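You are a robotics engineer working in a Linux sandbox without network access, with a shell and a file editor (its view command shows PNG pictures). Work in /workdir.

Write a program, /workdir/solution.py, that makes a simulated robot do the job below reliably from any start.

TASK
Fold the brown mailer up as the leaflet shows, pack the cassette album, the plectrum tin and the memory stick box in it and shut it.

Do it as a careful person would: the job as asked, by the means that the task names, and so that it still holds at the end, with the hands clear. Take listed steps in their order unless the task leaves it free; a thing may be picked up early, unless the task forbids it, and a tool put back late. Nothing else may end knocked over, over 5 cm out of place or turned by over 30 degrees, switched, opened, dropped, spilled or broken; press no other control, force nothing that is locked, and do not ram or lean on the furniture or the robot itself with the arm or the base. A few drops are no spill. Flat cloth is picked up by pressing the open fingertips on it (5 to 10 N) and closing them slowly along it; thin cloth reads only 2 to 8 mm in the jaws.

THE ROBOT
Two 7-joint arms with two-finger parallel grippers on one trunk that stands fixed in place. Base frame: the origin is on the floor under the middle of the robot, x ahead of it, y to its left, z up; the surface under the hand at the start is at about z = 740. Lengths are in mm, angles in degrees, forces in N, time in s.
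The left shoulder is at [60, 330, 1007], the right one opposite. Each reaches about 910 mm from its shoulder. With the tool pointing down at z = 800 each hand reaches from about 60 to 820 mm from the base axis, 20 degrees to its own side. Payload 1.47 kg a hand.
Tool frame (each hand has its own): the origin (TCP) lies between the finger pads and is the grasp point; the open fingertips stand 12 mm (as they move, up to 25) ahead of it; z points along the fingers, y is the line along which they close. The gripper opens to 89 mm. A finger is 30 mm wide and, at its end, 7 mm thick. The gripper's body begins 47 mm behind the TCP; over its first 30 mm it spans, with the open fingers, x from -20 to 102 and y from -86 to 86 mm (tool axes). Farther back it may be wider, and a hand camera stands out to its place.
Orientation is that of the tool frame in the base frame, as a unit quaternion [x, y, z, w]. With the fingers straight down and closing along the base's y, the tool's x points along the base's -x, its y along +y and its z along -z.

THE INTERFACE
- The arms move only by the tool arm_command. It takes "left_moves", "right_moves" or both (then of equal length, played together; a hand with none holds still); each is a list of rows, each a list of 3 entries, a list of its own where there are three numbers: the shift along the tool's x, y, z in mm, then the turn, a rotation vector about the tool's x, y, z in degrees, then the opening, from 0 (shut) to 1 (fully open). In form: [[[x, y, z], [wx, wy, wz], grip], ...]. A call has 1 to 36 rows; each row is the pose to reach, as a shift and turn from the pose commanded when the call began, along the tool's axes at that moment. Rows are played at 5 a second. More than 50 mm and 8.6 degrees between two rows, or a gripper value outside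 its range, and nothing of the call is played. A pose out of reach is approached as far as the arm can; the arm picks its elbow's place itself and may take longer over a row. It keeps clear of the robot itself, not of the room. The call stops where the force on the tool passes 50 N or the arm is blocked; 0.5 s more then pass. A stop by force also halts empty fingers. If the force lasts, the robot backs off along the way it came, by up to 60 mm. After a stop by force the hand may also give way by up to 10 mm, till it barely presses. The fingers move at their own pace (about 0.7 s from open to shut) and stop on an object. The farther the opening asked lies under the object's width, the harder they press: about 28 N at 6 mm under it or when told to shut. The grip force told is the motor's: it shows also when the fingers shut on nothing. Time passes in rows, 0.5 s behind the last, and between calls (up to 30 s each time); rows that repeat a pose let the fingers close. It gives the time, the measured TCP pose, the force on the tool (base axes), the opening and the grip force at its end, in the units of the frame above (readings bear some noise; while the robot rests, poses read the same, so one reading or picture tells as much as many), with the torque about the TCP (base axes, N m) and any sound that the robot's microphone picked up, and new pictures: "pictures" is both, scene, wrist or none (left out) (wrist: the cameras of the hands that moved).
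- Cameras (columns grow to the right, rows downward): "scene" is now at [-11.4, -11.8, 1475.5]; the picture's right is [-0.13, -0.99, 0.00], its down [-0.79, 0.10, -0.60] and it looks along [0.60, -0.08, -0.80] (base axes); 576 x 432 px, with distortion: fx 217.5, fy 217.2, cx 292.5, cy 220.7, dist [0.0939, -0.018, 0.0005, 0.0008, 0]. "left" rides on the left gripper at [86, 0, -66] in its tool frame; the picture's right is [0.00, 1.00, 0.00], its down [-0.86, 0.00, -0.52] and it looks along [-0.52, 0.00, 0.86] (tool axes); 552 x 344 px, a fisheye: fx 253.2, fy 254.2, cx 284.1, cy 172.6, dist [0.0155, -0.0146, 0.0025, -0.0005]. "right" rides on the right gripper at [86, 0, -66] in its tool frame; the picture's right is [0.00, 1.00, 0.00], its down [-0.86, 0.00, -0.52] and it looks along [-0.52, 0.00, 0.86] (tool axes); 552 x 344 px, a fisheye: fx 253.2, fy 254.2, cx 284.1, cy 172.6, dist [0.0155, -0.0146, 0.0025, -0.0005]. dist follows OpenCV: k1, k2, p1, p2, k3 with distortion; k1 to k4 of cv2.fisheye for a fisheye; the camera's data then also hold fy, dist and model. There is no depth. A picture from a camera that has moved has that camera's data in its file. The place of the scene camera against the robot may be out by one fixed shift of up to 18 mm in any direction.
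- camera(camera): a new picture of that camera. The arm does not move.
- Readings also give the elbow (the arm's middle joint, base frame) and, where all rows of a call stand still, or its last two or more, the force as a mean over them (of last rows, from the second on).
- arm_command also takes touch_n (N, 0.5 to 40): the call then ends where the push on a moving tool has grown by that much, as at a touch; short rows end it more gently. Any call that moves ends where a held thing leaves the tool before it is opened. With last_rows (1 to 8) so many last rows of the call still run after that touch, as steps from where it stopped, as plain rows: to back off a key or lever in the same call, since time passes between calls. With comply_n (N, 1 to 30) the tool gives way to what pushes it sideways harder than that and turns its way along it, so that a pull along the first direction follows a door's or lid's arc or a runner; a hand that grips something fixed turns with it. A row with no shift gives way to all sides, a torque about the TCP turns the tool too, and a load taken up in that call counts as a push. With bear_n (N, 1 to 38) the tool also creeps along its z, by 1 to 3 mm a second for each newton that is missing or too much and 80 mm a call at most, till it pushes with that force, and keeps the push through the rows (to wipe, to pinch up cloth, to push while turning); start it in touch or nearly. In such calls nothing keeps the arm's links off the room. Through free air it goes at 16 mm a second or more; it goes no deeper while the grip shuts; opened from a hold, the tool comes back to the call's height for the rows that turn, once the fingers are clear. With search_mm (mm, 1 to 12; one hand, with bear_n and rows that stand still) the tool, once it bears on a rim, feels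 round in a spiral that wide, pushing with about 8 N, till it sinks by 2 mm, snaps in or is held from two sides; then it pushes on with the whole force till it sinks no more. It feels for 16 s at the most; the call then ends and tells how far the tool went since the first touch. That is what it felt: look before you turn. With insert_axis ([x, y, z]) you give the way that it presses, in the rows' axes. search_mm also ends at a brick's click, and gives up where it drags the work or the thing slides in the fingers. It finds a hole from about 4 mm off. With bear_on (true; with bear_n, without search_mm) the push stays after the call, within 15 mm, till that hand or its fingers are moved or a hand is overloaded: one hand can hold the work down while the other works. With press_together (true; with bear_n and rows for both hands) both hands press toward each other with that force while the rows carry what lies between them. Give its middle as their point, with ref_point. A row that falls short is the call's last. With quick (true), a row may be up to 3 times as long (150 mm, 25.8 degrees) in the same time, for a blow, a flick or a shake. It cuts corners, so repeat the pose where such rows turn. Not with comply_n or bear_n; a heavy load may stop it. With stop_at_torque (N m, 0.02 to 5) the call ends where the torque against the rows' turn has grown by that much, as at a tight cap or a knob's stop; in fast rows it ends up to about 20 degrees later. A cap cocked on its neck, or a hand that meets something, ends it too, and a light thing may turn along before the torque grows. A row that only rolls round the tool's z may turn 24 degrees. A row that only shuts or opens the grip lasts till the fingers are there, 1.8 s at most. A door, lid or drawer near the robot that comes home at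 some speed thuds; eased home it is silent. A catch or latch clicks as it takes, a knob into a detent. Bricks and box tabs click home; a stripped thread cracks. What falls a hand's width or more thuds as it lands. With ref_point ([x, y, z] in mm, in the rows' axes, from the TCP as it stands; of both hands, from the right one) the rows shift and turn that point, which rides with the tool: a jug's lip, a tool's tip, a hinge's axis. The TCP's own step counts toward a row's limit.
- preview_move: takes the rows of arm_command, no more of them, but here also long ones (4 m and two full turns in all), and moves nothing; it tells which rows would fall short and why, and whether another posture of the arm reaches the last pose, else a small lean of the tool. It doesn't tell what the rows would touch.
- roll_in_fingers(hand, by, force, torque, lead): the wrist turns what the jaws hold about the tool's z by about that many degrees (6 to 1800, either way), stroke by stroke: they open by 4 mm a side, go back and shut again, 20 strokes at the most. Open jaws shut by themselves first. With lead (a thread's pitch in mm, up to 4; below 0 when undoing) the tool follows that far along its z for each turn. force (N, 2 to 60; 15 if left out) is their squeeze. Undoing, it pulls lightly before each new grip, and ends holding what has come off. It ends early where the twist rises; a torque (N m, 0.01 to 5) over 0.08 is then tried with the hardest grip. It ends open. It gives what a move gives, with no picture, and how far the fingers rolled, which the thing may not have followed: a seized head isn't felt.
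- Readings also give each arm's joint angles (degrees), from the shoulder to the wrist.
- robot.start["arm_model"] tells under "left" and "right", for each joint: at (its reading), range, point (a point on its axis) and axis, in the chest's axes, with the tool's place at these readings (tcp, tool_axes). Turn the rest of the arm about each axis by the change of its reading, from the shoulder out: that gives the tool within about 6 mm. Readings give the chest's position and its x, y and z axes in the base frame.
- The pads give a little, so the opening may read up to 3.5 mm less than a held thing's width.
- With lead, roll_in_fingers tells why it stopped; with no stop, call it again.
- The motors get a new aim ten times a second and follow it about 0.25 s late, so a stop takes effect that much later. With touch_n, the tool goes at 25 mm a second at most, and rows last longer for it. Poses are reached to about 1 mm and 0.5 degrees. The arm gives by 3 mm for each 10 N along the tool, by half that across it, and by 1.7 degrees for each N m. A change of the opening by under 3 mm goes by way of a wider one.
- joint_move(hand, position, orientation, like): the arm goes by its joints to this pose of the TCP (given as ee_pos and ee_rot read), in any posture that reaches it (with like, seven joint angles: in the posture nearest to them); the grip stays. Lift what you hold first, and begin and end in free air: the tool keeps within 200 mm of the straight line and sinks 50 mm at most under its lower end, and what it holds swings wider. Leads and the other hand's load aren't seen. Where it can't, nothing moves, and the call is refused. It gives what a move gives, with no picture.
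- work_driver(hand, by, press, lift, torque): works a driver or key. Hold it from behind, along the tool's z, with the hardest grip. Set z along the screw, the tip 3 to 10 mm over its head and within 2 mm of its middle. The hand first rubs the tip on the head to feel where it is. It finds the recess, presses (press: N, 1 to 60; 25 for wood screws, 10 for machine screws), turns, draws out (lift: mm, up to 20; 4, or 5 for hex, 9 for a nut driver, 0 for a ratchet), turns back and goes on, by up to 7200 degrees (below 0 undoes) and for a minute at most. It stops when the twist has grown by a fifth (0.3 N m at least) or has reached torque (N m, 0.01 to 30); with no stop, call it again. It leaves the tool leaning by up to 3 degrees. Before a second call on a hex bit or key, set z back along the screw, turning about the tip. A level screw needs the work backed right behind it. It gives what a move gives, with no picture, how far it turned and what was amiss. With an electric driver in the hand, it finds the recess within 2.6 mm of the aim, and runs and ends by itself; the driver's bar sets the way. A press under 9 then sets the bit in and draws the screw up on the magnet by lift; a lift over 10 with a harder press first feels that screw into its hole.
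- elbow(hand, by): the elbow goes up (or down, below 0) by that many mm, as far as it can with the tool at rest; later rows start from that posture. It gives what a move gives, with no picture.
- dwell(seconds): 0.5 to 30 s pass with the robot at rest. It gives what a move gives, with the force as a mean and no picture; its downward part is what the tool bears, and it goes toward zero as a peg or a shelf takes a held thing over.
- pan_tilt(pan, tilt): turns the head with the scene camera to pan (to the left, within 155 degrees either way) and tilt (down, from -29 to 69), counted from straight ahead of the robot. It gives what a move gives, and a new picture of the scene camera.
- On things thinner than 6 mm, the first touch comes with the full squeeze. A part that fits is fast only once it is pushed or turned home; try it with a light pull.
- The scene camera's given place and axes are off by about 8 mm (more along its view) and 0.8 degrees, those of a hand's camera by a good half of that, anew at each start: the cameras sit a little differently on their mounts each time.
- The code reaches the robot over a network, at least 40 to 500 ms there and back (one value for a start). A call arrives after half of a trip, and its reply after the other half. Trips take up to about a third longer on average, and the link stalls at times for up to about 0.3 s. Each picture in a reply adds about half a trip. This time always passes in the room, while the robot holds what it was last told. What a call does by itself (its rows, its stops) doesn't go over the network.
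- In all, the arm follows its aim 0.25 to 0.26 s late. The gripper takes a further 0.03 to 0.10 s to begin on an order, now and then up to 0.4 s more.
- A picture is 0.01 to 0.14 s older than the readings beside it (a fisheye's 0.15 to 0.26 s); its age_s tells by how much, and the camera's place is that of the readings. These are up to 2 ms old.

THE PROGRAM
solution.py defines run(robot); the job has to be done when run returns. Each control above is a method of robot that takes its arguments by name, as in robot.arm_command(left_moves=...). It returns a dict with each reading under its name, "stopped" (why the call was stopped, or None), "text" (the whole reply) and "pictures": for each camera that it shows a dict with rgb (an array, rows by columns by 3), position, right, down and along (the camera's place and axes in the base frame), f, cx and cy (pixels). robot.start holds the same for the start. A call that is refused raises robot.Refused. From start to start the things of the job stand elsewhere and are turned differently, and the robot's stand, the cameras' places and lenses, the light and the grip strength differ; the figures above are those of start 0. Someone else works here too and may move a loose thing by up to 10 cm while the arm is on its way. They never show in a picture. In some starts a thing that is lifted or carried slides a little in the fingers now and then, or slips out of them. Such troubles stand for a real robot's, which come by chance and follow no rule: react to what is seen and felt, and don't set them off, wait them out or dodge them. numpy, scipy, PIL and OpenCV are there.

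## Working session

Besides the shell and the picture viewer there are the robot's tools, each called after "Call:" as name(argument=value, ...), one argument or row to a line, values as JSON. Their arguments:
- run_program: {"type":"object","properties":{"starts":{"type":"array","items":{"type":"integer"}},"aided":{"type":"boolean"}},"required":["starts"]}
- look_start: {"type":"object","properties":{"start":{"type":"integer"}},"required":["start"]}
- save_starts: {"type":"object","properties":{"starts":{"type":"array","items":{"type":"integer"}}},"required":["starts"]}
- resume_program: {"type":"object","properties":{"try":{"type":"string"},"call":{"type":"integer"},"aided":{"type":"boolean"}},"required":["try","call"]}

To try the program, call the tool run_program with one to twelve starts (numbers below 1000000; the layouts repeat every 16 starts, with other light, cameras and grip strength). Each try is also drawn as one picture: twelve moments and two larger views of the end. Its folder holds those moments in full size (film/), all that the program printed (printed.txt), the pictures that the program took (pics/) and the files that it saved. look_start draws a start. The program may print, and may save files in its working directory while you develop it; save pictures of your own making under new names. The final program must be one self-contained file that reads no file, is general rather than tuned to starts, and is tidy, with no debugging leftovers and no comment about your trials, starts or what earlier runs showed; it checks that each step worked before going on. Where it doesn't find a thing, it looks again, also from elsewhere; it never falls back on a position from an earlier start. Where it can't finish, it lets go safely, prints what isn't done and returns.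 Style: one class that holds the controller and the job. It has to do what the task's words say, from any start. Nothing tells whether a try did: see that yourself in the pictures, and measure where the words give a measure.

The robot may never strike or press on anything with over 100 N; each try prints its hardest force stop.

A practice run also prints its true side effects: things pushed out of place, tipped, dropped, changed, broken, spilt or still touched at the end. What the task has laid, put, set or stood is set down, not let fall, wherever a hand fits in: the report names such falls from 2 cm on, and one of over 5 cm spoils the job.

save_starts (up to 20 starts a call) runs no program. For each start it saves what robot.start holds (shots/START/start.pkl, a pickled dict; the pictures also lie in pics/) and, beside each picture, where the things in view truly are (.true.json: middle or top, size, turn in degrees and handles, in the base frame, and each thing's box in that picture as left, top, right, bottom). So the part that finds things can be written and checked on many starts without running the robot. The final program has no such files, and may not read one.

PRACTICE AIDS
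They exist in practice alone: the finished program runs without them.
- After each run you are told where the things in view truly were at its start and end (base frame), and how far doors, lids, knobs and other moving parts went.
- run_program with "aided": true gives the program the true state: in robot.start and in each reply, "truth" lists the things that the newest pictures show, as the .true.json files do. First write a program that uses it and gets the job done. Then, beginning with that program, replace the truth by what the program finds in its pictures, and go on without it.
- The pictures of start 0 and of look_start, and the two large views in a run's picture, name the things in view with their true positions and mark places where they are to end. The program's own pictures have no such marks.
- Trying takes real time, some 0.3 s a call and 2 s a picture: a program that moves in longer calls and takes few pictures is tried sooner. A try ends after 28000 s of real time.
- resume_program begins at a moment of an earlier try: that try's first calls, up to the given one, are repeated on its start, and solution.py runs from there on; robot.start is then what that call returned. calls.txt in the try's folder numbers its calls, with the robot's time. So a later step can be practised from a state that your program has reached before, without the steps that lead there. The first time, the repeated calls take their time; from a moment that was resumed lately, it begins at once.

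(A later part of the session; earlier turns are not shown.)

Call:
run_program(
  starts=[22,26,27,35,40,32,39,41,45],
)

```text
start 22: the program ran to its end; ended at 1537 s after 673 calls; force stops 0; side effects: none; picture: runs/097_start22/film.png
truly, at the start (base frame, mm): brown mailer middle [539.0, 29.0, 741.0], turned -102.0 degrees; cassette album middle [694.0, 200.0, 774.0], turned -29.0 degrees; brown mailer inside top [543.0, 28.0, 743.0], turned -102.0 degrees; plectrum tin middle [468.0, -345.0, 748.0], turned 103.0 degrees; memory stick box middle [675.0, -238.0, 748.0], turned 62.0 degrees; brown mailer right inner wall middle [495.0, -174.0, 741.0], turned to 0.0 degrees (shut 90.0, open 0.0); brown mailer right wall top middle [503.0, -134.0, 741.0], turned to 0.0 degrees (shut 90.0, open 0.0); brown mailer left front ear middle [471.0, 156.0, 741.0], turned to -0.0 degrees (shut 90.0, open 0.0); brown mailer right outer wall middle [512.0, -94.0, 741.0], turned to -0.0 degrees (shut 90.0, open 0.0); brown mailer right back ear middle [606.0, -99.0, 741.0], turned to 0.0 degrees (shut 90.0, open 0.0); brown mailer front wall middle [447.0, 49.0, 741.0], turned to -0.0 degrees (shut 90.0, open 0.0); green-dot piano key middle [470.0, -440.0, 748.0], turned -88.0 degrees; brown mailer left outer wall middle [565.0, 152.0, 741.0], turned to -0.0 degrees (shut 90.0, open 0.0); brown mailer left wall top middle [574.0, 192.0, 741.0], turned to 0.0 degrees (shut 90.0, open 0.0); brown mailer right lid wing middle [698.0, -113.0, 741.0], turned to 0.0 degrees (shut 90.0, open 0.0); yellow-dot piano key middle [640.0, -448.0, 748.0], turned -90.0 degrees
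truly, at the end (base frame, mm): brown mailer right wall top middle [444.0, -95.0, 816.0], turned to 93.2 degrees (shut 90.0, open 0.0); brown mailer left wall top middle [472.0, 73.0, 816.0], turned to 93.2 degrees (shut 90.0, open 0.0); brown mailer right outer wall middle [444.0, -99.0, 779.0], turned to 89.6 degrees (shut 90.0, open 0.0); brown mailer left outer wall middle [472.0, 76.0, 779.0], turned to 89.6 degrees (shut 90.0, open 0.0); brown mailer right lid wing middle [449.0, -87.0, 786.0], turned to 92.3 degrees (shut 90.0, open 0.0); brown mailer right inner wall middle [445.0, -92.0, 779.0], turned to 86.2 degrees (shut 90.0, open 0.0); brown mailer left inner wall middle [471.0, 69.0, 779.0], turned to 86.3 degrees (shut 90.0, open 0.0); green-dot piano key middle [470.0, -440.0, 748.0], turned -88.0 degrees; brown mailer lid middle [459.0, -12.0, 814.0], turned to 92.2 degrees (shut 90.0, open 0.0); microphone body middle [720.0, 390.0, 799.0], turned -90.0 degrees; microphone cradle middle [650.0, 440.0, 763.0], turned -90.0 degrees; black piano key middle [490.0, -492.0, 753.0], turned -89.0 degrees; brown mailer tuck flap middle [405.0, -3.0, 778.0], turned to 87.3 degrees (shut 90.0, open 0.0); brown mailer front wall middle [399.0, -2.0, 779.0], turned to 85.0 degrees (shut 90.0, open 0.0); yellow-dot piano key middle [640.0, -448.0, 748.0], turned -90.0 degrees; red-dot piano key middle [470.0, -547.0, 748.0], turned -92.0 degrees
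truly, parts that move: brown mailer right inner wall turns from 90 (shut) to 0 (open) degrees: 0 at the start, -0.1 to 110.2 on the way, 86.2 at the end; brown mailer right wall top turns from 90 (shut) to 0 (open) degrees: 0 at the start, 0 to 94.1 on the way, 93.2 at the end; brown mailer left front ear turns from 90 (shut) to 0 (open) degrees: -0 at the start, -27.8 to 141 on the way, 89.5 at the end; brown mailer right outer wall turns from 90 (shut) to 0 (open) degrees: -0 at the start, -1.2 to 90.3 on the way, 89.6 at the end; brown mailer right back ear turns from 90 (shut) to 0 (open) degrees: 0 at the start, -66.4 to 147 on the way, 89.5 at the end; brown mailer front wall turns from 90 (shut) to 0 (open) degrees: -0 at the start, -0 to 148.5 on the way, 85 at the end; brown mailer left outer wall turns from 90 (shut) to 0 (open) degrees: -0 at the start, -0.2 to 90.4 on the way, 89.6 at the end; brown mailer left wall top turns from 90 (shut) to 0 (open) degrees: 0 at the start, 0 to 94.1 on the way, 93.2 at the end
packing the plectrum tin: the fingers came down on something
The mailer is folded, packed and shut.

start 26: the program ran to its end; ended at 1382 s after 667 calls; force stops 0; side effects: none; picture: runs/097_start26/film.png
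truly, at the start (base frame, mm): brown mailer middle [539.0, 55.0, 741.0], turned -124.0 degrees; cassette album middle [699.0, 277.0, 774.0], turned -21.0 degrees; brown mailer inside top [542.0, 53.0, 743.0], turned -124.0 degrees; plectrum tin middle [468.0, -276.0, 748.0], turned 135.0 degrees; memory stick box middle [604.0, -242.0, 748.0], turned 58.0 degrees; brown mailer front wall middle [461.0, 107.0, 741.0], turned to -0.0 degrees (shut 90.0, open 0.0); brown mailer right lid wing middle [635.0, -136.0, 741.0], turned to 0.0 degrees (shut 90.0, open 0.0); brown mailer left front ear middle [523.0, 198.0, 741.0], turned to -0.0 degrees (shut 90.0, open 0.0); brown mailer right back ear middle [555.0, -88.0, 741.0], turned to 0.0 degrees (shut 90.0, open 0.0); brown mailer right front ear middle [401.0, 15.0, 741.0], turned to -0.0 degrees (shut 90.0, open 0.0); brown mailer right inner wall middle [424.0, -117.0, 741.0], turned to 0.0 degrees (shut 90.0, open 0.0); brown mailer right wall top middle [446.0, -84.0, 741.0], turned to 0.0 degrees (shut 90.0, open 0.0); brown mailer left outer wall middle [609.0, 159.0, 741.0], turned to -0.0 degrees (shut 90.0, open 0.0); brown mailer right outer wall middle [469.0, -50.0, 741.0], turned to -0.0 degrees (shut 90.0, open 0.0); yellow-dot piano key middle [640.0, -398.0, 748.0], turned -90.0 degrees; green-dot piano key middle [470.0, -390.0, 748.0], turned -88.0 degrees
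truly, at the end (base frame, mm): brown mailer right wall top middle [458.0, -34.0, 816.0], turned to 93.9 degrees (shut 90.0, open 0.0); brown mailer left wall top middle [481.0, 135.0, 816.0], turned to 93.1 degrees (shut 90.0, open 0.0); brown mailer right outer wall middle [457.0, -37.0, 779.0], turned to 89.7 degrees (shut 90.0, open 0.0); brown mailer right lid wing middle [461.0, -25.0, 786.0], turned to 91.9 degrees (shut 90.0, open 0.0); brown mailer left outer wall middle [482.0, 138.0, 779.0], turned to 89.7 degrees (shut 90.0, open 0.0); brown mailer left inner wall middle [481.0, 131.0, 779.0], turned to 86.4 degrees (shut 90.0, open 0.0); green-dot piano key middle [470.0, -390.0, 748.0], turned -88.0 degrees; brown mailer lid middle [470.0, 50.0, 814.0], turned to 91.3 degrees (shut 90.0, open 0.0); microphone body middle [720.0, 440.0, 799.0], turned -90.0 degrees; microphone cradle middle [650.0, 490.0, 763.0], turned -90.0 degrees; brown mailer front wall middle [413.0, 58.0, 779.0], turned to 89.3 degrees (shut 90.0, open 0.0); black piano key middle [490.0, -442.0, 753.0], turned -89.0 degrees; yellow-dot piano key middle [640.0, -398.0, 748.0], turned -90.0 degrees; mesh grille middle [735.0, 510.0, 766.0], turned -90.0 degrees; red-dot piano key middle [470.0, -497.0, 748.0], turned -92.0 degrees; black piano key middle [660.0, -453.0, 753.0], turned -92.0 degrees
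truly, parts that move: brown mailer front wall turns from 90 (shut) to 0 (open) degrees: -0 at the start, -0 to 148.4 on the way, 89.3 at the end; brown mailer right lid wing turns from 90 (shut) to 0 (open) degrees: 0 at the start, 0 to 163.6 on the way, 91.9 at the end; brown mailer left front ear turns from 90 (shut) to 0 (open) degrees: -0 at the start, -27.8 to 143 on the way, 89.5 at the end; brown mailer right back ear turns from 90 (shut) to 0 (open) degrees: 0 at the start, -63.1 to 146.2 on the way, 89.5 at the end; brown mailer right front ear turns from 90 (shut) to 0 (open) degrees: -0 at the start, -27.8 to 135.9 on the way, 89.5 at the end; brown mailer right inner wall turns from 90 (shut) to 0 (open) degrees: 0 at the start, -0.1 to 122.8 on the way, 85.6 at the end; brown mailer right wall top turns from 90 (shut) to 0 (open) degrees: 0 at the start, 0 to 94.7 on the way, 93.9 at the end; brown mailer left outer wall turns from 90 (shut) to 0 (open) degrees: -0 at the start, -0.3 to 90.4 on the way, 89.7 at the end
The mailer is folded, packed and shut.

start 27: the program ran to its end; ended at 1268 s after 686 calls; force stops 0; side effects: none; picture: runs/097_start27/film.png
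truly, at the start (base frame, mm): brown mailer middle [495.0, 123.0, 741.0], turned -66.0 degrees; cassette album middle [624.0, 366.0, 774.0], turned -32.0 degrees; brown mailer inside top [499.0, 125.0, 743.0], turned -66.0 degrees; plectrum tin middle [563.0, -237.0, 748.0], turned 140.0 degrees; memory stick box middle [466.0, -198.0, 748.0], turned 44.0 degrees; brown mailer left outer wall middle [443.0, 238.0, 741.0], turned to -0.0 degrees (shut 90.0, open 0.0); brown mailer left wall top middle [426.0, 275.0, 741.0], turned to 0.0 degrees (shut 90.0, open 0.0); brown mailer left back ear middle [534.0, 262.0, 741.0], turned to 0.0 degrees (shut 90.0, open 0.0); brown mailer left inner wall middle [410.0, 312.0, 741.0], turned to 0.0 degrees (shut 90.0, open 0.0); brown mailer left front ear middle [366.0, 185.0, 741.0], turned to -0.0 degrees (shut 90.0, open 0.0); brown mailer back wall middle [581.0, 162.0, 741.0], turned to -0.0 degrees (shut 90.0, open 0.0); brown mailer right front ear middle [457.0, -16.0, 741.0], turned to -0.0 degrees (shut 90.0, open 0.0); brown mailer left lid wing middle [621.0, 296.0, 741.0], turned to 0.0 degrees (shut 90.0, open 0.0); brown mailer front wall middle [410.0, 84.0, 741.0], turned to -0.0 degrees (shut 90.0, open 0.0); brown mailer right inner wall middle [581.0, -65.0, 741.0], turned to 0.0 degrees (shut 90.0, open 0.0); brown mailer right wall top middle [565.0, -29.0, 741.0], turned to 0.0 degrees (shut 90.0, open 0.0)
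truly, at the end (base frame, mm): brown mailer right wall top middle [427.0, 7.0, 816.0], turned to 93.3 degrees (shut 90.0, open 0.0); brown mailer left wall top middle [423.0, 178.0, 816.0], turned to 93.1 degrees (shut 90.0, open 0.0); brown mailer right outer wall middle [427.0, 4.0, 779.0], turned to 89.6 degrees (shut 90.0, open 0.0); brown mailer left outer wall middle [423.0, 181.0, 779.0], turned to 89.6 degrees (shut 90.0, open 0.0); brown mailer right inner wall middle [427.0, 11.0, 779.0], turned to 86.1 degrees (shut 90.0, open 0.0); brown mailer left inner wall middle [423.0, 174.0, 779.0], turned to 86.4 degrees (shut 90.0, open 0.0); green-dot piano key middle [420.0, -340.0, 748.0], turned -88.0 degrees; brown mailer lid middle [428.0, 93.0, 814.0], turned to 93.5 degrees (shut 90.0, open 0.0); black piano key middle [440.0, -392.0, 753.0], turned -89.0 degrees; yellow-dot piano key middle [590.0, -348.0, 748.0], turned -90.0 degrees; brown mailer tuck flap middle [373.0, 91.0, 778.0], turned to 85.9 degrees (shut 90.0, open 0.0); brown mailer front wall middle [365.0, 91.0, 779.0], turned to 85.0 degrees (shut 90.0, open 0.0); microphone body middle [670.0, 490.0, 799.0], turned -90.0 degrees; microphone cradle middle [600.0, 540.0, 763.0], turned -90.0 degrees; red-dot piano key middle [420.0, -447.0, 748.0], turned -92.0 degrees; black piano key middle [610.0, -403.0, 753.0], turned -92.0 degrees
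truly, parts that move: brown mailer left outer wall turns from 90 (shut) to 0 (open) degrees: -0 at the start, -0.3 to 90.4 on the way, 89.6 at the end; brown mailer left wall top turns from 90 (shut) to 0 (open) degrees: 0 at the start, 0 to 94 on the way, 93.1 at the end; brown mailer left back ear turns from 90 (shut) to 0 (open) degrees: 0 at the start, -67.4 to 139.5 on the way, 89.5 at the end; brown mailer left inner wall turns from 90 (shut) to 0 (open) degrees: 0 at the start, -0.1 to 123.2 on the way, 86.4 at the end; brown mailer left front ear turns from 90 (shut) to 0 (open) degrees: -0 at the start, -27.8 to 142 on the way, 89.5 at the end; brown mailer back wall turns from 90 (shut) to 0 (open) degrees: -0 at the start, -0.1 to 158.7 on the way, 88.9 at the end; brown mailer right front ear turns from 90 (shut) to 0 (open) degrees: -0 at the start, -27.8 to 136.7 on the way, 89.5 at the end; brown mailer left lid wing turns from 90 (shut) to 0 (open) degrees: 0 at the start, 0 to 163.4 on the way, 91.9 at the end
The mailer is folded, packed and shut.

start 35: the program ran to its end; ended at 1225 s after 665 calls; force stops 0; side effects: none; picture: runs/097_start35/film.png
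truly, at the start (base frame, mm): brown mailer middle [375.0, 81.0, 741.0], turned -78.0 degrees; cassette album middle [490.0, 367.0, 774.0], turned -24.0 degrees; brown mailer inside top [379.0, 82.0, 743.0], turned -78.0 degrees; plectrum tin middle [305.0, -125.0, 748.0], turned 96.0 degrees; memory stick box middle [640.0, -194.0, 748.0], turned 30.0 degrees; brown mailer left lid wing middle [535.0, 222.0, 741.0], turned to 0.0 degrees (shut 90.0, open 0.0); microphone body middle [620.0, 490.0, 799.0], turned -90.0 degrees; brown mailer right inner wall middle [417.0, -122.0, 741.0], turned to 0.0 degrees (shut 90.0, open 0.0); brown mailer left back ear middle [443.0, 208.0, 741.0], turned to 0.0 degrees (shut 90.0, open 0.0); brown mailer right wall top middle [409.0, -82.0, 741.0], turned to 0.0 degrees (shut 90.0, open 0.0); brown mailer right outer wall middle [401.0, -42.0, 741.0], turned to -0.0 degrees (shut 90.0, open 0.0); microphone cradle middle [550.0, 540.0, 763.0], turned -90.0 degrees; brown mailer lid middle [558.0, 119.0, 741.0], turned to -0.0 degrees (shut 90.0, open 0.0); brown mailer left inner wall middle [333.0, 284.0, 741.0], turned to 0.0 degrees (shut 90.0, open 0.0); brown mailer left wall top middle [341.0, 244.0, 741.0], turned to 0.0 degrees (shut 90.0, open 0.0); brown mailer right back ear middle [488.0, -8.0, 741.0], turned to 0.0 degrees (shut 90.0, open 0.0)
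truly, at the end (base frame, mm): brown mailer right wall top middle [416.0, -4.0, 816.0], turned to 93.4 degrees (shut 90.0, open 0.0); brown mailer left wall top middle [393.0, 165.0, 816.0], turned to 93.4 degrees (shut 90.0, open 0.0); brown mailer right outer wall middle [416.0, -7.0, 779.0], turned to 89.7 degrees (shut 90.0, open 0.0); brown mailer left outer wall middle [392.0, 169.0, 779.0], turned to 89.7 degrees (shut 90.0, open 0.0); brown mailer right inner wall middle [415.0, 0.0, 779.0], turned to 86.1 degrees (shut 90.0, open 0.0); brown mailer left inner wall middle [393.0, 161.0, 779.0], turned to 86.0 degrees (shut 90.0, open 0.0); brown mailer lid middle [405.0, 81.0, 814.0], turned to 91.8 degrees (shut 90.0, open 0.0); green-dot piano key middle [370.0, -341.0, 748.0], turned -88.0 degrees; yellow-dot piano key middle [540.0, -348.0, 748.0], turned -90.0 degrees; black piano key middle [390.0, -392.0, 753.0], turned -89.0 degrees; brown mailer front wall middle [348.0, 73.0, 779.0], turned to 89.8 degrees (shut 90.0, open 0.0); microphone body middle [620.0, 490.0, 799.0], turned -90.0 degrees; black piano key middle [560.0, -403.0, 753.0], turned -92.0 degrees; microphone cradle middle [550.0, 540.0, 763.0], turned -90.0 degrees; red-dot piano key middle [370.0, -447.0, 748.0], turned -92.0 degrees; purple-dot piano key middle [540.0, -450.0, 748.0], turned -88.0 degrees
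truly, parts that move: brown mailer left lid wing turns from 90 (shut) to 0 (open) degrees: 0 at the start, 0 to 163.4 on the way, 92.2 at the end; brown mailer right inner wall turns from 90 (shut) to 0 (open) degrees: 0 at the start, -0.1 to 122.4 on the way, 86.1 at the end; brown mailer left back ear turns from 90 (shut) to 0 (open) degrees: 0 at the start, -67.1 to 138.1 on the way, 89.5 at the end; brown mailer right wall top turns from 90 (shut) to 0 (open) degrees: 0 at the start, 0 to 94.4 on the way, 93.4 at the end; brown mailer right outer wall turns from 90 (shut) to 0 (open) degrees: -0 at the start, -0.3 to 90.4 on the way, 89.7 at the end; brown mailer lid turns from 90 (shut) to 0 (open) degrees: -0 at the start, -135.5 to 92.9 on the way, 91.8 at the end; brown mailer left inner wall turns from 90 (shut) to 0 (open) degrees: 0 at the start, -0.1 to 123.2 on the way, 86 at the end; brown mailer left wall top turns from 90 (shut) to 0 (open) degrees: 0 at the start, 0 to 94.4 on the way, 93.4 at the end
packing the plectrum tin: the thing slipped out of the fingers
The mailer is folded, packed and shut.

start 40: the program ran to its end; ended at 1509 s after 710 calls; force stops 0; side effects: none; picture: runs/097_start40/film.png
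truly, at the start (base frame, mm): brown mailer middle [560.0, 9.0, 741.0], turned -110.0 degrees; cassette album middle [771.0, 167.0, 774.0], turned -42.0 degrees; brown mailer inside top [564.0, 7.0, 743.0], turned -110.0 degrees; plectrum tin middle [746.0, -285.0, 748.0], turned 20.0 degrees; memory stick box middle [620.0, -357.0, 748.0], turned -141.0 degrees; brown mailer right inner wall middle [490.0, -186.0, 741.0], turned to 0.0 degrees (shut 90.0, open 0.0); brown mailer front wall middle [472.0, 40.0, 741.0], turned to -0.0 degrees (shut 90.0, open 0.0); brown mailer right wall top middle [504.0, -148.0, 741.0], turned to 0.0 degrees (shut 90.0, open 0.0); brown mailer left front ear middle [511.0, 144.0, 741.0], turned to -0.0 degrees (shut 90.0, open 0.0); brown mailer right front ear middle [436.0, -64.0, 741.0], turned to -0.0 degrees (shut 90.0, open 0.0); brown mailer right outer wall middle [517.0, -110.0, 741.0], turned to -0.0 degrees (shut 90.0, open 0.0); green-dot piano key middle [520.0, -440.0, 748.0], turned -88.0 degrees; brown mailer left outer wall middle [603.0, 127.0, 741.0], turned to -0.0 degrees (shut 90.0, open 0.0); brown mailer right back ear middle [610.0, -127.0, 741.0], turned to 0.0 degrees (shut 90.0, open 0.0); brown mailer left wall top middle [617.0, 166.0, 741.0], turned to 0.0 degrees (shut 90.0, open 0.0); black piano key middle [540.0, -492.0, 753.0], turned -89.0 degrees
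truly, at the end (base frame, mm): brown mailer right wall top middle [507.0, -132.0, 816.0], turned to 93.3 degrees (shut 90.0, open 0.0); brown mailer left wall top middle [512.0, 39.0, 816.0], turned to 93.6 degrees (shut 90.0, open 0.0); brown mailer right outer wall middle [507.0, -135.0, 779.0], turned to 89.7 degrees (shut 90.0, open 0.0); brown mailer left outer wall middle [513.0, 42.0, 779.0], turned to 89.7 degrees (shut 90.0, open 0.0); brown mailer right inner wall middle [507.0, -128.0, 779.0], turned to 86.2 degrees (shut 90.0, open 0.0); brown mailer left inner wall middle [512.0, 35.0, 779.0], turned to 85.9 degrees (shut 90.0, open 0.0); green-dot piano key middle [520.0, -440.0, 748.0], turned -88.0 degrees; black piano key middle [540.0, -492.0, 753.0], turned -89.0 degrees; brown mailer lid middle [510.0, -47.0, 814.0], turned to 91.3 degrees (shut 90.0, open 0.0); yellow-dot piano key middle [690.0, -448.0, 748.0], turned -90.0 degrees; brown mailer front wall middle [453.0, -45.0, 779.0], turned to 89.3 degrees (shut 90.0, open 0.0); red-dot piano key middle [520.0, -547.0, 748.0], turned -92.0 degrees; microphone body middle [770.0, 390.0, 799.0], turned -90.0 degrees; black piano key middle [710.0, -503.0, 753.0], turned -92.0 degrees; microphone cradle middle [700.0, 440.0, 763.0], turned -90.0 degrees; blue-dot piano key middle [520.0, -601.0, 748.0], turned -89.0 degrees
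truly, parts that move: brown mailer right inner wall turns from 90 (shut) to 0 (open) degrees: 0 at the start, -0.1 to 120.5 on the way, 86.2 at the end; brown mailer front wall turns from 90 (shut) to 0 (open) degrees: -0 at the start, -0 to 148.5 on the way, 89.3 at the end; brown mailer right wall top turns from 90 (shut) to 0 (open) degrees: 0 at the start, 0 to 94.2 on the way, 93.3 at the end; brown mailer left front ear turns from 90 (shut) to 0 (open) degrees: -0 at the start, -27.8 to 141.3 on the way, 89.5 at the end; brown mailer right front ear turns from 90 (shut) to 0 (open) degrees: -0 at the start, -27.8 to 135.1 on the way, 89.5 at the end; brown mailer right outer wall turns from 90 (shut) to 0 (open) degrees: -0 at the start, -0.3 to 90.4 on the way, 89.7 at the end; brown mailer left outer wall turns from 90 (shut) to 0 (open) degrees: -0 at the start, -0.2 to 90.3 on the way, 89.7 at the end; brown mailer right back ear turns from 90 (shut) to 0 (open) degrees: 0 at the start, -68 to 147.3 on the way, 89.5 at the end
The mailer is folded, packed and shut.

start 32: the program ran to its end; ended at 901 s after 483 calls; force stops 1, the hardest at 52 N; side effects: none; picture: runs/097_start32/film.png
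truly, at the start (base frame, mm): brown mailer middle [457.0, -91.0, 741.0], turned -57.0 degrees; cassette album middle [605.0, 224.0, 774.0], turned 14.0 degrees; brown mailer inside top [460.0, -89.0, 743.0], turned -57.0 degrees; plectrum tin middle [698.0, -332.0, 748.0], turned 170.0 degrees; memory stick box middle [416.0, -341.0, 748.0], turned 29.0 degrees; brown mailer left back ear middle [475.0, 52.0, 741.0], turned to 0.0 degrees (shut 90.0, open 0.0); brown mailer left wall top middle [366.0, 49.0, 741.0], turned to 0.0 degrees (shut 90.0, open 0.0); brown mailer left lid wing middle [556.0, 98.0, 741.0], turned to 0.0 degrees (shut 90.0, open 0.0); brown mailer left inner wall middle [345.0, 83.0, 741.0], turned to 0.0 degrees (shut 90.0, open 0.0); brown mailer left outer wall middle [388.0, 15.0, 741.0], turned to -0.0 degrees (shut 90.0, open 0.0); brown mailer back wall middle [536.0, -40.0, 741.0], turned to -0.0 degrees (shut 90.0, open 0.0); brown mailer right front ear middle [438.0, -234.0, 741.0], turned to -0.0 degrees (shut 90.0, open 0.0); brown mailer lid middle [613.0, 10.0, 741.0], turned to -0.0 degrees (shut 90.0, open 0.0); green-dot piano key middle [420.0, -440.0, 748.0], turned -88.0 degrees; brown mailer left front ear middle [319.0, -48.0, 741.0], turned to -0.0 degrees (shut 90.0, open 0.0); brown mailer right wall top middle [547.0, -231.0, 741.0], turned to 0.0 degrees (shut 90.0, open 0.0)
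truly, at the end (base frame, mm): brown mailer middle [410.0, -50.0, 741.0], turned -90.0 degrees; cassette album middle [605.0, 224.0, 774.0], turned 14.0 degrees; brown mailer inside top [414.0, -50.0, 743.0], turned -90.0 degrees; plectrum tin middle [698.0, -332.0, 748.0], turned 170.0 degrees; memory stick box middle [416.0, -341.0, 748.0], turned 29.0 degrees; brown mailer right inner wall middle [409.0, -156.0, 825.0], turned to 48.4 degrees (shut 90.0, open 0.0); brown mailer right wall top middle [409.0, -187.0, 801.0], turned to 49.3 degrees (shut 90.0, open 0.0); brown mailer left lid wing middle [517.0, 27.0, 850.0], turned to 89.9 degrees (shut 90.0, open 0.0); brown mailer right lid wing middle [516.0, -127.0, 850.0], turned to 90.1 degrees (shut 90.0, open 0.0); brown mailer left wall top middle [410.0, 35.0, 817.0], turned to 87.7 degrees (shut 90.0, open 0.0); brown mailer right outer wall middle [409.0, -163.0, 770.0], turned to 48.4 degrees (shut 90.0, open 0.0); brown mailer left outer wall middle [410.0, 39.0, 779.0], turned to 89.6 degrees (shut 90.0, open 0.0); brown mailer right front ear middle [374.0, -138.0, 780.0], turned to 81.6 degrees (shut 90.0, open 0.0); brown mailer right back ear middle [440.0, -136.0, 777.0], turned to 87.1 degrees (shut 90.0, open 0.0); brown mailer left inner wall middle [410.0, 32.0, 780.0], turned to 91.7 degrees (shut 90.0, open 0.0); brown mailer left front ear middle [375.0, 35.0, 780.0], turned to 89.5 degrees (shut 90.0, open 0.0)
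truly, parts that move: brown mailer left back ear turns from 90 (shut) to 0 (open) degrees: 0 at the start, -64 to 138.9 on the way, 89.5 at the end; brown mailer left wall top turns from 90 (shut) to 0 (open) degrees: 0 at the start, 0 to 89 on the way, 87.7 at the end; brown mailer left lid wing turns from 90 (shut) to 0 (open) degrees: 0 at the start, 0 to 163.7 on the way, 89.9 at the end; brown mailer left inner wall turns from 90 (shut) to 0 (open) degrees: 0 at the start, -0.1 to 123.1 on the way, 91.7 at the end; brown mailer left outer wall turns from 90 (shut) to 0 (open) degrees: -0 at the start, -0.2 to 90.4 on the way, 89.6 at the end; brown mailer back wall turns from 90 (shut) to 0 (open) degrees: -0 at the start, -0.1 to 156.9 on the way, 90.8 at the end; brown mailer right front ear turns from 90 (shut) to 0 (open) degrees: -0 at the start, -27.8 to 135.8 on the way, 81.6 at the end; brown mailer lid turns from 90 (shut) to 0 (open) degrees: -0 at the start, -135.4 to 0.1 on the way, -84.9 at the end
rolling the right wall: an arm was stopped: stopped in row 4 (right hand): the force on the tool passed its limit at 52 N (the readings are from after the stop); the commanded pose is now the measured one
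Stopped, as rolling the right wall did not work. Not done: fold the mailer up, pack the plectrum tin, pack the memory stick box, pack the cassette album, shut the mailer.

start 39: the program ran to its end; ended at 1312 s after 691 calls; force stops 0; side effects: none; picture: runs/097_start39/film.png
truly, at the start (base frame, mm): brown mailer middle [555.0, 129.0, 741.0], turned -108.0 degrees; cassette album middle [668.0, 421.0, 774.0], turned -12.0 degrees; brown mailer inside top [559.0, 128.0, 743.0], turned -108.0 degrees; plectrum tin middle [683.0, -122.0, 748.0], turned -76.0 degrees; memory stick box middle [424.0, -164.0, 748.0], turned 37.0 degrees; brown mailer right inner wall middle [491.0, -68.0, 741.0], turned to 0.0 degrees (shut 90.0, open 0.0); brown mailer right wall top middle [504.0, -30.0, 741.0], turned to 0.0 degrees (shut 90.0, open 0.0); brown mailer left front ear middle [501.0, 262.0, 741.0], turned to -0.0 degrees (shut 90.0, open 0.0); brown mailer right outer wall middle [516.0, 9.0, 741.0], turned to -0.0 degrees (shut 90.0, open 0.0); brown mailer front wall middle [466.0, 158.0, 741.0], turned to -0.0 degrees (shut 90.0, open 0.0); brown mailer right front ear middle [433.0, 53.0, 741.0], turned to -0.0 degrees (shut 90.0, open 0.0); brown mailer left outer wall middle [594.0, 249.0, 741.0], turned to -0.0 degrees (shut 90.0, open 0.0); brown mailer right back ear middle [609.0, -5.0, 741.0], turned to 0.0 degrees (shut 90.0, open 0.0); brown mailer left wall top middle [607.0, 287.0, 741.0], turned to 0.0 degrees (shut 90.0, open 0.0); brown mailer left inner wall middle [619.0, 326.0, 741.0], turned to 0.0 degrees (shut 90.0, open 0.0); green-dot piano key middle [470.0, -290.0, 748.0], turned -88.0 degrees
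truly, at the end (base frame, mm): brown mailer left wall top middle [458.0, 160.0, 816.0], turned to 93.8 degrees (shut 90.0, open 0.0); brown mailer right wall top middle [511.0, -1.0, 816.0], turned to 93.4 degrees (shut 90.0, open 0.0); brown mailer left outer wall middle [457.0, 164.0, 779.0], turned to 89.7 degrees (shut 90.0, open 0.0); brown mailer right outer wall middle [512.0, -5.0, 779.0], turned to 89.7 degrees (shut 90.0, open 0.0); brown mailer left lid wing middle [463.0, 152.0, 786.0], turned to 92.7 degrees (shut 90.0, open 0.0); brown mailer right lid wing middle [510.0, 7.0, 786.0], turned to 89.6 degrees (shut 90.0, open 0.0); brown mailer right inner wall middle [510.0, 2.0, 779.0], turned to 86.1 degrees (shut 90.0, open 0.0); yellow-dot piano key middle [640.0, -298.0, 748.0], turned -90.0 degrees; green-dot piano key middle [470.0, -290.0, 748.0], turned -88.0 degrees; brown mailer lid middle [485.0, 80.0, 814.0], turned to 91.4 degrees (shut 90.0, open 0.0); black piano key middle [490.0, -342.0, 753.0], turned -89.0 degrees; black piano key middle [660.0, -353.0, 753.0], turned -92.0 degrees; brown mailer front wall middle [430.0, 62.0, 779.0], turned to 89.3 degrees (shut 90.0, open 0.0); purple-dot piano key middle [640.0, -400.0, 748.0], turned -88.0 degrees; red-dot piano key middle [470.0, -397.0, 748.0], turned -92.0 degrees; black piano key middle [660.0, -456.0, 753.0], turned -91.0 degrees
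truly, parts that move: brown mailer right inner wall turns from 90 (shut) to 0 (open) degrees: 0 at the start, -0.1 to 120.7 on the way, 86.1 at the end; brown mailer right wall top turns from 90 (shut) to 0 (open) degrees: 0 at the start, 0 to 94.3 on the way, 93.4 at the end; brown mailer left front ear turns from 90 (shut) to 0 (open) degrees: -0 at the start, -27.8 to 142 on the way, 89.5 at the end; brown mailer right outer wall turns from 90 (shut) to 0 (open) degrees: -0 at the start, -0.3 to 90.4 on the way, 89.7 at the end; brown mailer front wall turns from 90 (shut) to 0 (open) degrees: -0 at the start, -0 to 148.3 on the way, 89.3 at the end; brown mailer right front ear turns from 90 (shut) to 0 (open) degrees: -0 at the start, -27.8 to 134.7 on the way, 89.5 at the end; brown mailer left outer wall turns from 90 (shut) to 0 (open) degrees: -0 at the start, -0.1 to 90.4 on the way, 89.7 at the end; brown mailer right back ear turns from 90 (shut) to 0 (open) degrees: 0 at the start, -64.9 to 144.9 on the way, 89.5 at the end
The mailer is folded, packed and shut.

start 41: the program ran to its end; ended at 471 s after 227 calls; force stops 0; side effects: none; picture: runs/097_start41/film.png
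truly, at the start (base frame, mm): brown mailer middle [604.0, -122.0, 741.0], turned -39.0 degrees; cassette album middle [693.0, 179.0, 774.0], turned 1.0 degrees; brown mailer inside top [607.0, -119.0, 743.0], turned -39.0 degrees; plectrum tin middle [527.0, -392.0, 748.0], turned 69.0 degrees; memory stick box middle [356.0, -375.0, 748.0], turned 14.0 degrees; brown mailer left inner wall middle [442.0, 7.0, 741.0], turned to 0.0 degrees (shut 90.0, open 0.0); brown mailer left wall top middle [474.0, -18.0, 741.0], turned to 0.0 degrees (shut 90.0, open 0.0); brown mailer left back ear middle [576.0, 19.0, 741.0], turned to 0.0 degrees (shut 90.0, open 0.0); brown mailer left outer wall middle [506.0, -44.0, 741.0], turned to -0.0 degrees (shut 90.0, open 0.0); brown mailer left lid wing middle [638.0, 88.0, 741.0], turned to 0.0 degrees (shut 90.0, open 0.0); brown mailer left front ear middle [460.0, -126.0, 741.0], turned to -0.0 degrees (shut 90.0, open 0.0); green-dot piano key middle [419.0, -491.0, 748.0], turned -88.0 degrees; brown mailer back wall middle [663.0, -49.0, 741.0], turned to -0.0 degrees (shut 90.0, open 0.0); brown mailer lid middle [720.0, 23.0, 741.0], turned to -0.0 degrees (shut 90.0, open 0.0); black piano key middle [440.0, -542.0, 753.0], turned -89.0 degrees; microphone body middle [670.0, 340.0, 799.0], turned -90.0 degrees
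truly, at the end (base frame, mm): brown mailer middle [436.0, -33.0, 741.0], turned -89.0 degrees; cassette album middle [693.0, 179.0, 774.0], turned 1.0 degrees; brown mailer inside top [440.0, -33.0, 743.0], turned -89.0 degrees; plectrum tin middle [527.0, -392.0, 748.0], turned 69.0 degrees; memory stick box middle [356.0, -375.0, 748.0], turned 14.0 degrees; brown mailer right inner wall middle [440.0, -240.0, 742.0], turned to -0.1 degrees (shut 90.0, open 0.0); brown mailer left inner wall middle [431.0, 174.0, 742.0], turned to -0.0 degrees (shut 90.0, open 0.0); brown mailer right wall top middle [440.0, -200.0, 742.0], turned to 0.2 degrees (shut 90.0, open 0.0); brown mailer left wall top middle [432.0, 134.0, 742.0], turned to 0.3 degrees (shut 90.0, open 0.0); brown mailer right outer wall middle [439.0, -159.0, 742.0], turned to 0.1 degrees (shut 90.0, open 0.0); brown mailer left outer wall middle [433.0, 93.0, 742.0], turned to 0.0 degrees (shut 90.0, open 0.0); brown mailer right back ear middle [531.0, -141.0, 742.0], turned to 0.2 degrees (shut 90.0, open 0.0); brown mailer left back ear middle [526.0, 79.0, 742.0], turned to 0.2 degrees (shut 90.0, open 0.0); brown mailer left front ear middle [341.0, 75.0, 742.0], turned to 0.0 degrees (shut 90.0, open 0.0); brown mailer right front ear middle [346.0, -146.0, 742.0], turned to 0.0 degrees (shut 90.0, open 0.0); green-dot piano key middle [419.0, -491.0, 748.0], turned -88.0 degrees
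truly, parts that move: brown mailer left inner wall turns from 90 (shut) to 0 (open) degrees: 0 at the start, 0 to 0 on the way, -0 at the end; brown mailer left wall top turns from 90 (shut) to 0 (open) degrees: 0 at the start, 0 to 0.4 on the way, 0.3 at the end; brown mailer left back ear turns from 90 (shut) to 0 (open) degrees: 0 at the start, 0 to 0.2 on the way, 0.2 at the end; brown mailer left outer wall turns from 90 (shut) to 0 (open) degrees: -0 at the start, -0 to -0 on the way, 0 at the end; brown mailer left lid wing turns from 90 (shut) to 0 (open) degrees: 0 at the start, 0 to 163.7 on the way, 96.4 at the end; brown mailer left front ear turns from 90 (shut) to 0 (open) degrees: -0 at the start, -0 to -0 on the way, 0 at the end; brown mailer back wall turns from 90 (shut) to 0 (open) degrees: -0 at the start, -0.1 to -0 on the way, 0 at the end; brown mailer lid turns from 90 (shut) to 0 (open) degrees: -0 at the start, -0 to 0.1 on the way, -0 at the end
Stopped, as lifting the front wall did not work. Not done: fold the mailer up, pack the plectrum tin, pack the memory stick box, pack the cassette album, shut the mailer.

start 45: the program ran to its end; ended at 1337 s after 673 calls; force stops 0; side effects: none; picture: runs/097_start45/film.png
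truly, at the start (base frame, mm): brown mailer middle [376.0, 30.0, 741.0], turned -118.0 degrees; cassette album middle [540.0, 320.0, 774.0], turned -29.0 degrees; brown mailer inside top [380.0, 29.0, 743.0], turned -118.0 degrees; plectrum tin middle [433.0, -240.0, 748.0], turned 106.0 degrees; memory stick box middle [247.0, -264.0, 748.0], turned 103.0 degrees; yellow-dot piano key middle [490.0, -348.0, 748.0], turned -90.0 degrees; black piano key middle [510.0, -403.0, 753.0], turned -92.0 degrees; brown mailer right lid wing middle [492.0, -149.0, 741.0], turned to 0.0 degrees (shut 90.0, open 0.0); brown mailer left outer wall middle [435.0, 142.0, 741.0], turned to -0.0 degrees (shut 90.0, open 0.0); brown mailer left wall top middle [454.0, 178.0, 741.0], turned to 0.0 degrees (shut 90.0, open 0.0); purple-dot piano key middle [490.0, -450.0, 748.0], turned -88.0 degrees; brown mailer left back ear middle [510.0, 85.0, 741.0], turned to 0.0 degrees (shut 90.0, open 0.0); brown mailer left inner wall middle [473.0, 214.0, 741.0], turned to 0.0 degrees (shut 90.0, open 0.0); brown mailer left front ear middle [346.0, 171.0, 741.0], turned to -0.0 degrees (shut 90.0, open 0.0); black piano key middle [340.0, -392.0, 753.0], turned -89.0 degrees; brown mailer right back ear middle [407.0, -110.0, 741.0], turned to 0.0 degrees (shut 90.0, open 0.0)
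truly, at the end (base frame, mm): brown mailer right wall top middle [372.0, -31.0, 816.0], turned to 93.5 degrees (shut 90.0, open 0.0); brown mailer left wall top middle [389.0, 138.0, 816.0], turned to 93.1 degrees (shut 90.0, open 0.0); brown mailer right outer wall middle [372.0, -34.0, 779.0], turned to 89.7 degrees (shut 90.0, open 0.0); brown mailer left outer wall middle [390.0, 142.0, 779.0], turned to 89.7 degrees (shut 90.0, open 0.0); brown mailer right inner wall middle [373.0, -27.0, 779.0], turned to 85.9 degrees (shut 90.0, open 0.0); brown mailer left inner wall middle [389.0, 135.0, 779.0], turned to 86.4 degrees (shut 90.0, open 0.0); green-dot piano key middle [320.0, -341.0, 748.0], turned -88.0 degrees; brown mailer lid middle [382.0, 54.0, 814.0], turned to 91.9 degrees (shut 90.0, open 0.0); microphone body middle [570.0, 490.0, 799.0], turned -90.0 degrees; black piano key middle [340.0, -392.0, 753.0], turned -89.0 degrees; yellow-dot piano key middle [490.0, -348.0, 748.0], turned -90.0 degrees; microphone cradle middle [500.0, 540.0, 763.0], turned -90.0 degrees; brown mailer back wall middle [437.0, 48.0, 779.0], turned to 90.5 degrees (shut 90.0, open 0.0); brown mailer front wall middle [325.0, 59.0, 779.0], turned to 89.8 degrees (shut 90.0, open 0.0); black piano key middle [510.0, -403.0, 753.0], turned -92.0 degrees; red-dot piano key middle [320.0, -447.0, 748.0], turned -92.0 degrees
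truly, parts that move: brown mailer right lid wing turns from 90 (shut) to 0 (open) degrees: 0 at the start, 0 to 164.6 on the way, 91.1 at the end; brown mailer left outer wall turns from 90 (shut) to 0 (open) degrees: -0 at the start, -0.2 to 90.4 on the way, 89.7 at the end; brown mailer left wall top turns from 90 (shut) to 0 (open) degrees: 0 at the start, 0 to 94 on the way, 93.1 at the end; brown mailer left back ear turns from 90 (shut) to 0 (open) degrees: 0 at the start, -67.9 to 139.6 on the way, 90 at the end; brown mailer left inner wall turns from 90 (shut) to 0 (open) degrees: 0 at the start, -0.1 to 123 on the way, 86.4 at the end; brown mailer left front ear turns from 90 (shut) to 0 (open) degrees: -0 at the start, -27.8 to 141.7 on the way, 89.5 at the end; brown mailer right back ear turns from 90 (shut) to 0 (open) degrees: 0 at the start, -68.1 to 144.5 on the way, 89.5 at the end; brown mailer right outer wall turns from 90 (shut) to 0 (open) degrees: -0 at the start, -0.3 to 90.4 on the way, 89.7 at the end
The mailer is folded, packed and shut.
```

```bash
cd /workdir && ls && wc -l src/*.py && cat runs/097_start41/log.txt | tail -60
```

```text
__pycache__
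args.py
cam.py
clear.py
d1.py
d2.py
d3.py
ed.py
final.sh
g.py
kin.py
ld.py
lib.py
m.py
mk.sh
mock.py
model.py
o1.py
o10.py
o11.py
o12.py
o13.py
o14.py
o15.py
o16.py
o17.py
o18.py
o19.py
o2.py
o20.py
o21.py
o22.py
o3.py
o4.py
o5.py
o6.py
o7.py
o8.py
o9.py
off.py
old
ops.py
pics
r2.py
r3.py
reach.py
runs
shots
solution.py
src
start0
tools_view.py
v
x0.py
x1.py
x10.py
x11.py
x12.py
x13.py
x14.py
x15.py
x16.py
x17.py
x18.py
x19.py
x2.py
x3.py
x4.py
x5.py
x6.py
x7.py
x8.py
x9.py
  264 src/arm.py
  112 src/dev.py
  142 src/head.py
  273 src/job.py
  142 src/lid.py
   70 src/optics.py
  179 src/pack.py
  151 src/place.py
  164 src/see.py
    4 src/tail.py
   68 src/things.py
   24 src/work.py
 1593 total
3   seen scene orange 69 71/76 [-118.6  288.8    0. ]
3 place [ 608.2 -113.3  -38.2] [428.2 -23.3 -92.2] 0.6 20
46   seen scene orange 69 71/77 [-155.4  278.2    0. ]
46 place [475.7 -56.  -71.3] [425.7 -26.  -92.3] 0.4 8
68   seen scene orange 69 71/78 [-183.   267.5    0. ]
68 place [446.4 -33.9 -83. ] [426.4 -33.9 -92. ] 0.3 4
89   seen scene orange 69 71/76 [-201.5  261.7    0. ]
89 place [438.2 -33.9 -87.1] [428.2 -33.9 -90.1] 0.2 2
139 peak [-0.1 -0.   1. ] [ 40.1 193.6  18.4]
144 LOOK t=306 q=0.36 [433.6 -34.2 -88.1] rw=94
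172 peak [-0.1 -0.3  1. ] [-40.1 193.9  17.8]
177 LOOK t=374 q=0.37 [434.6 -33.3 -88.5] lw=93
203 LOOK t=418 q=0.41 [435.  -34.6 -88.3] f=-0
213 LOOK t=441 q=0.40 [435.4 -33.3 -88.1] f=1
223 LOOK t=463 q=0.41 [435.1 -34.6 -88.1] f=0
Stopped, as lifting the front wall did not work. Not done: fold the mailer up, pack the plectrum tin, pack the memory stick box, pack the cassette album, shut the mailer.
```

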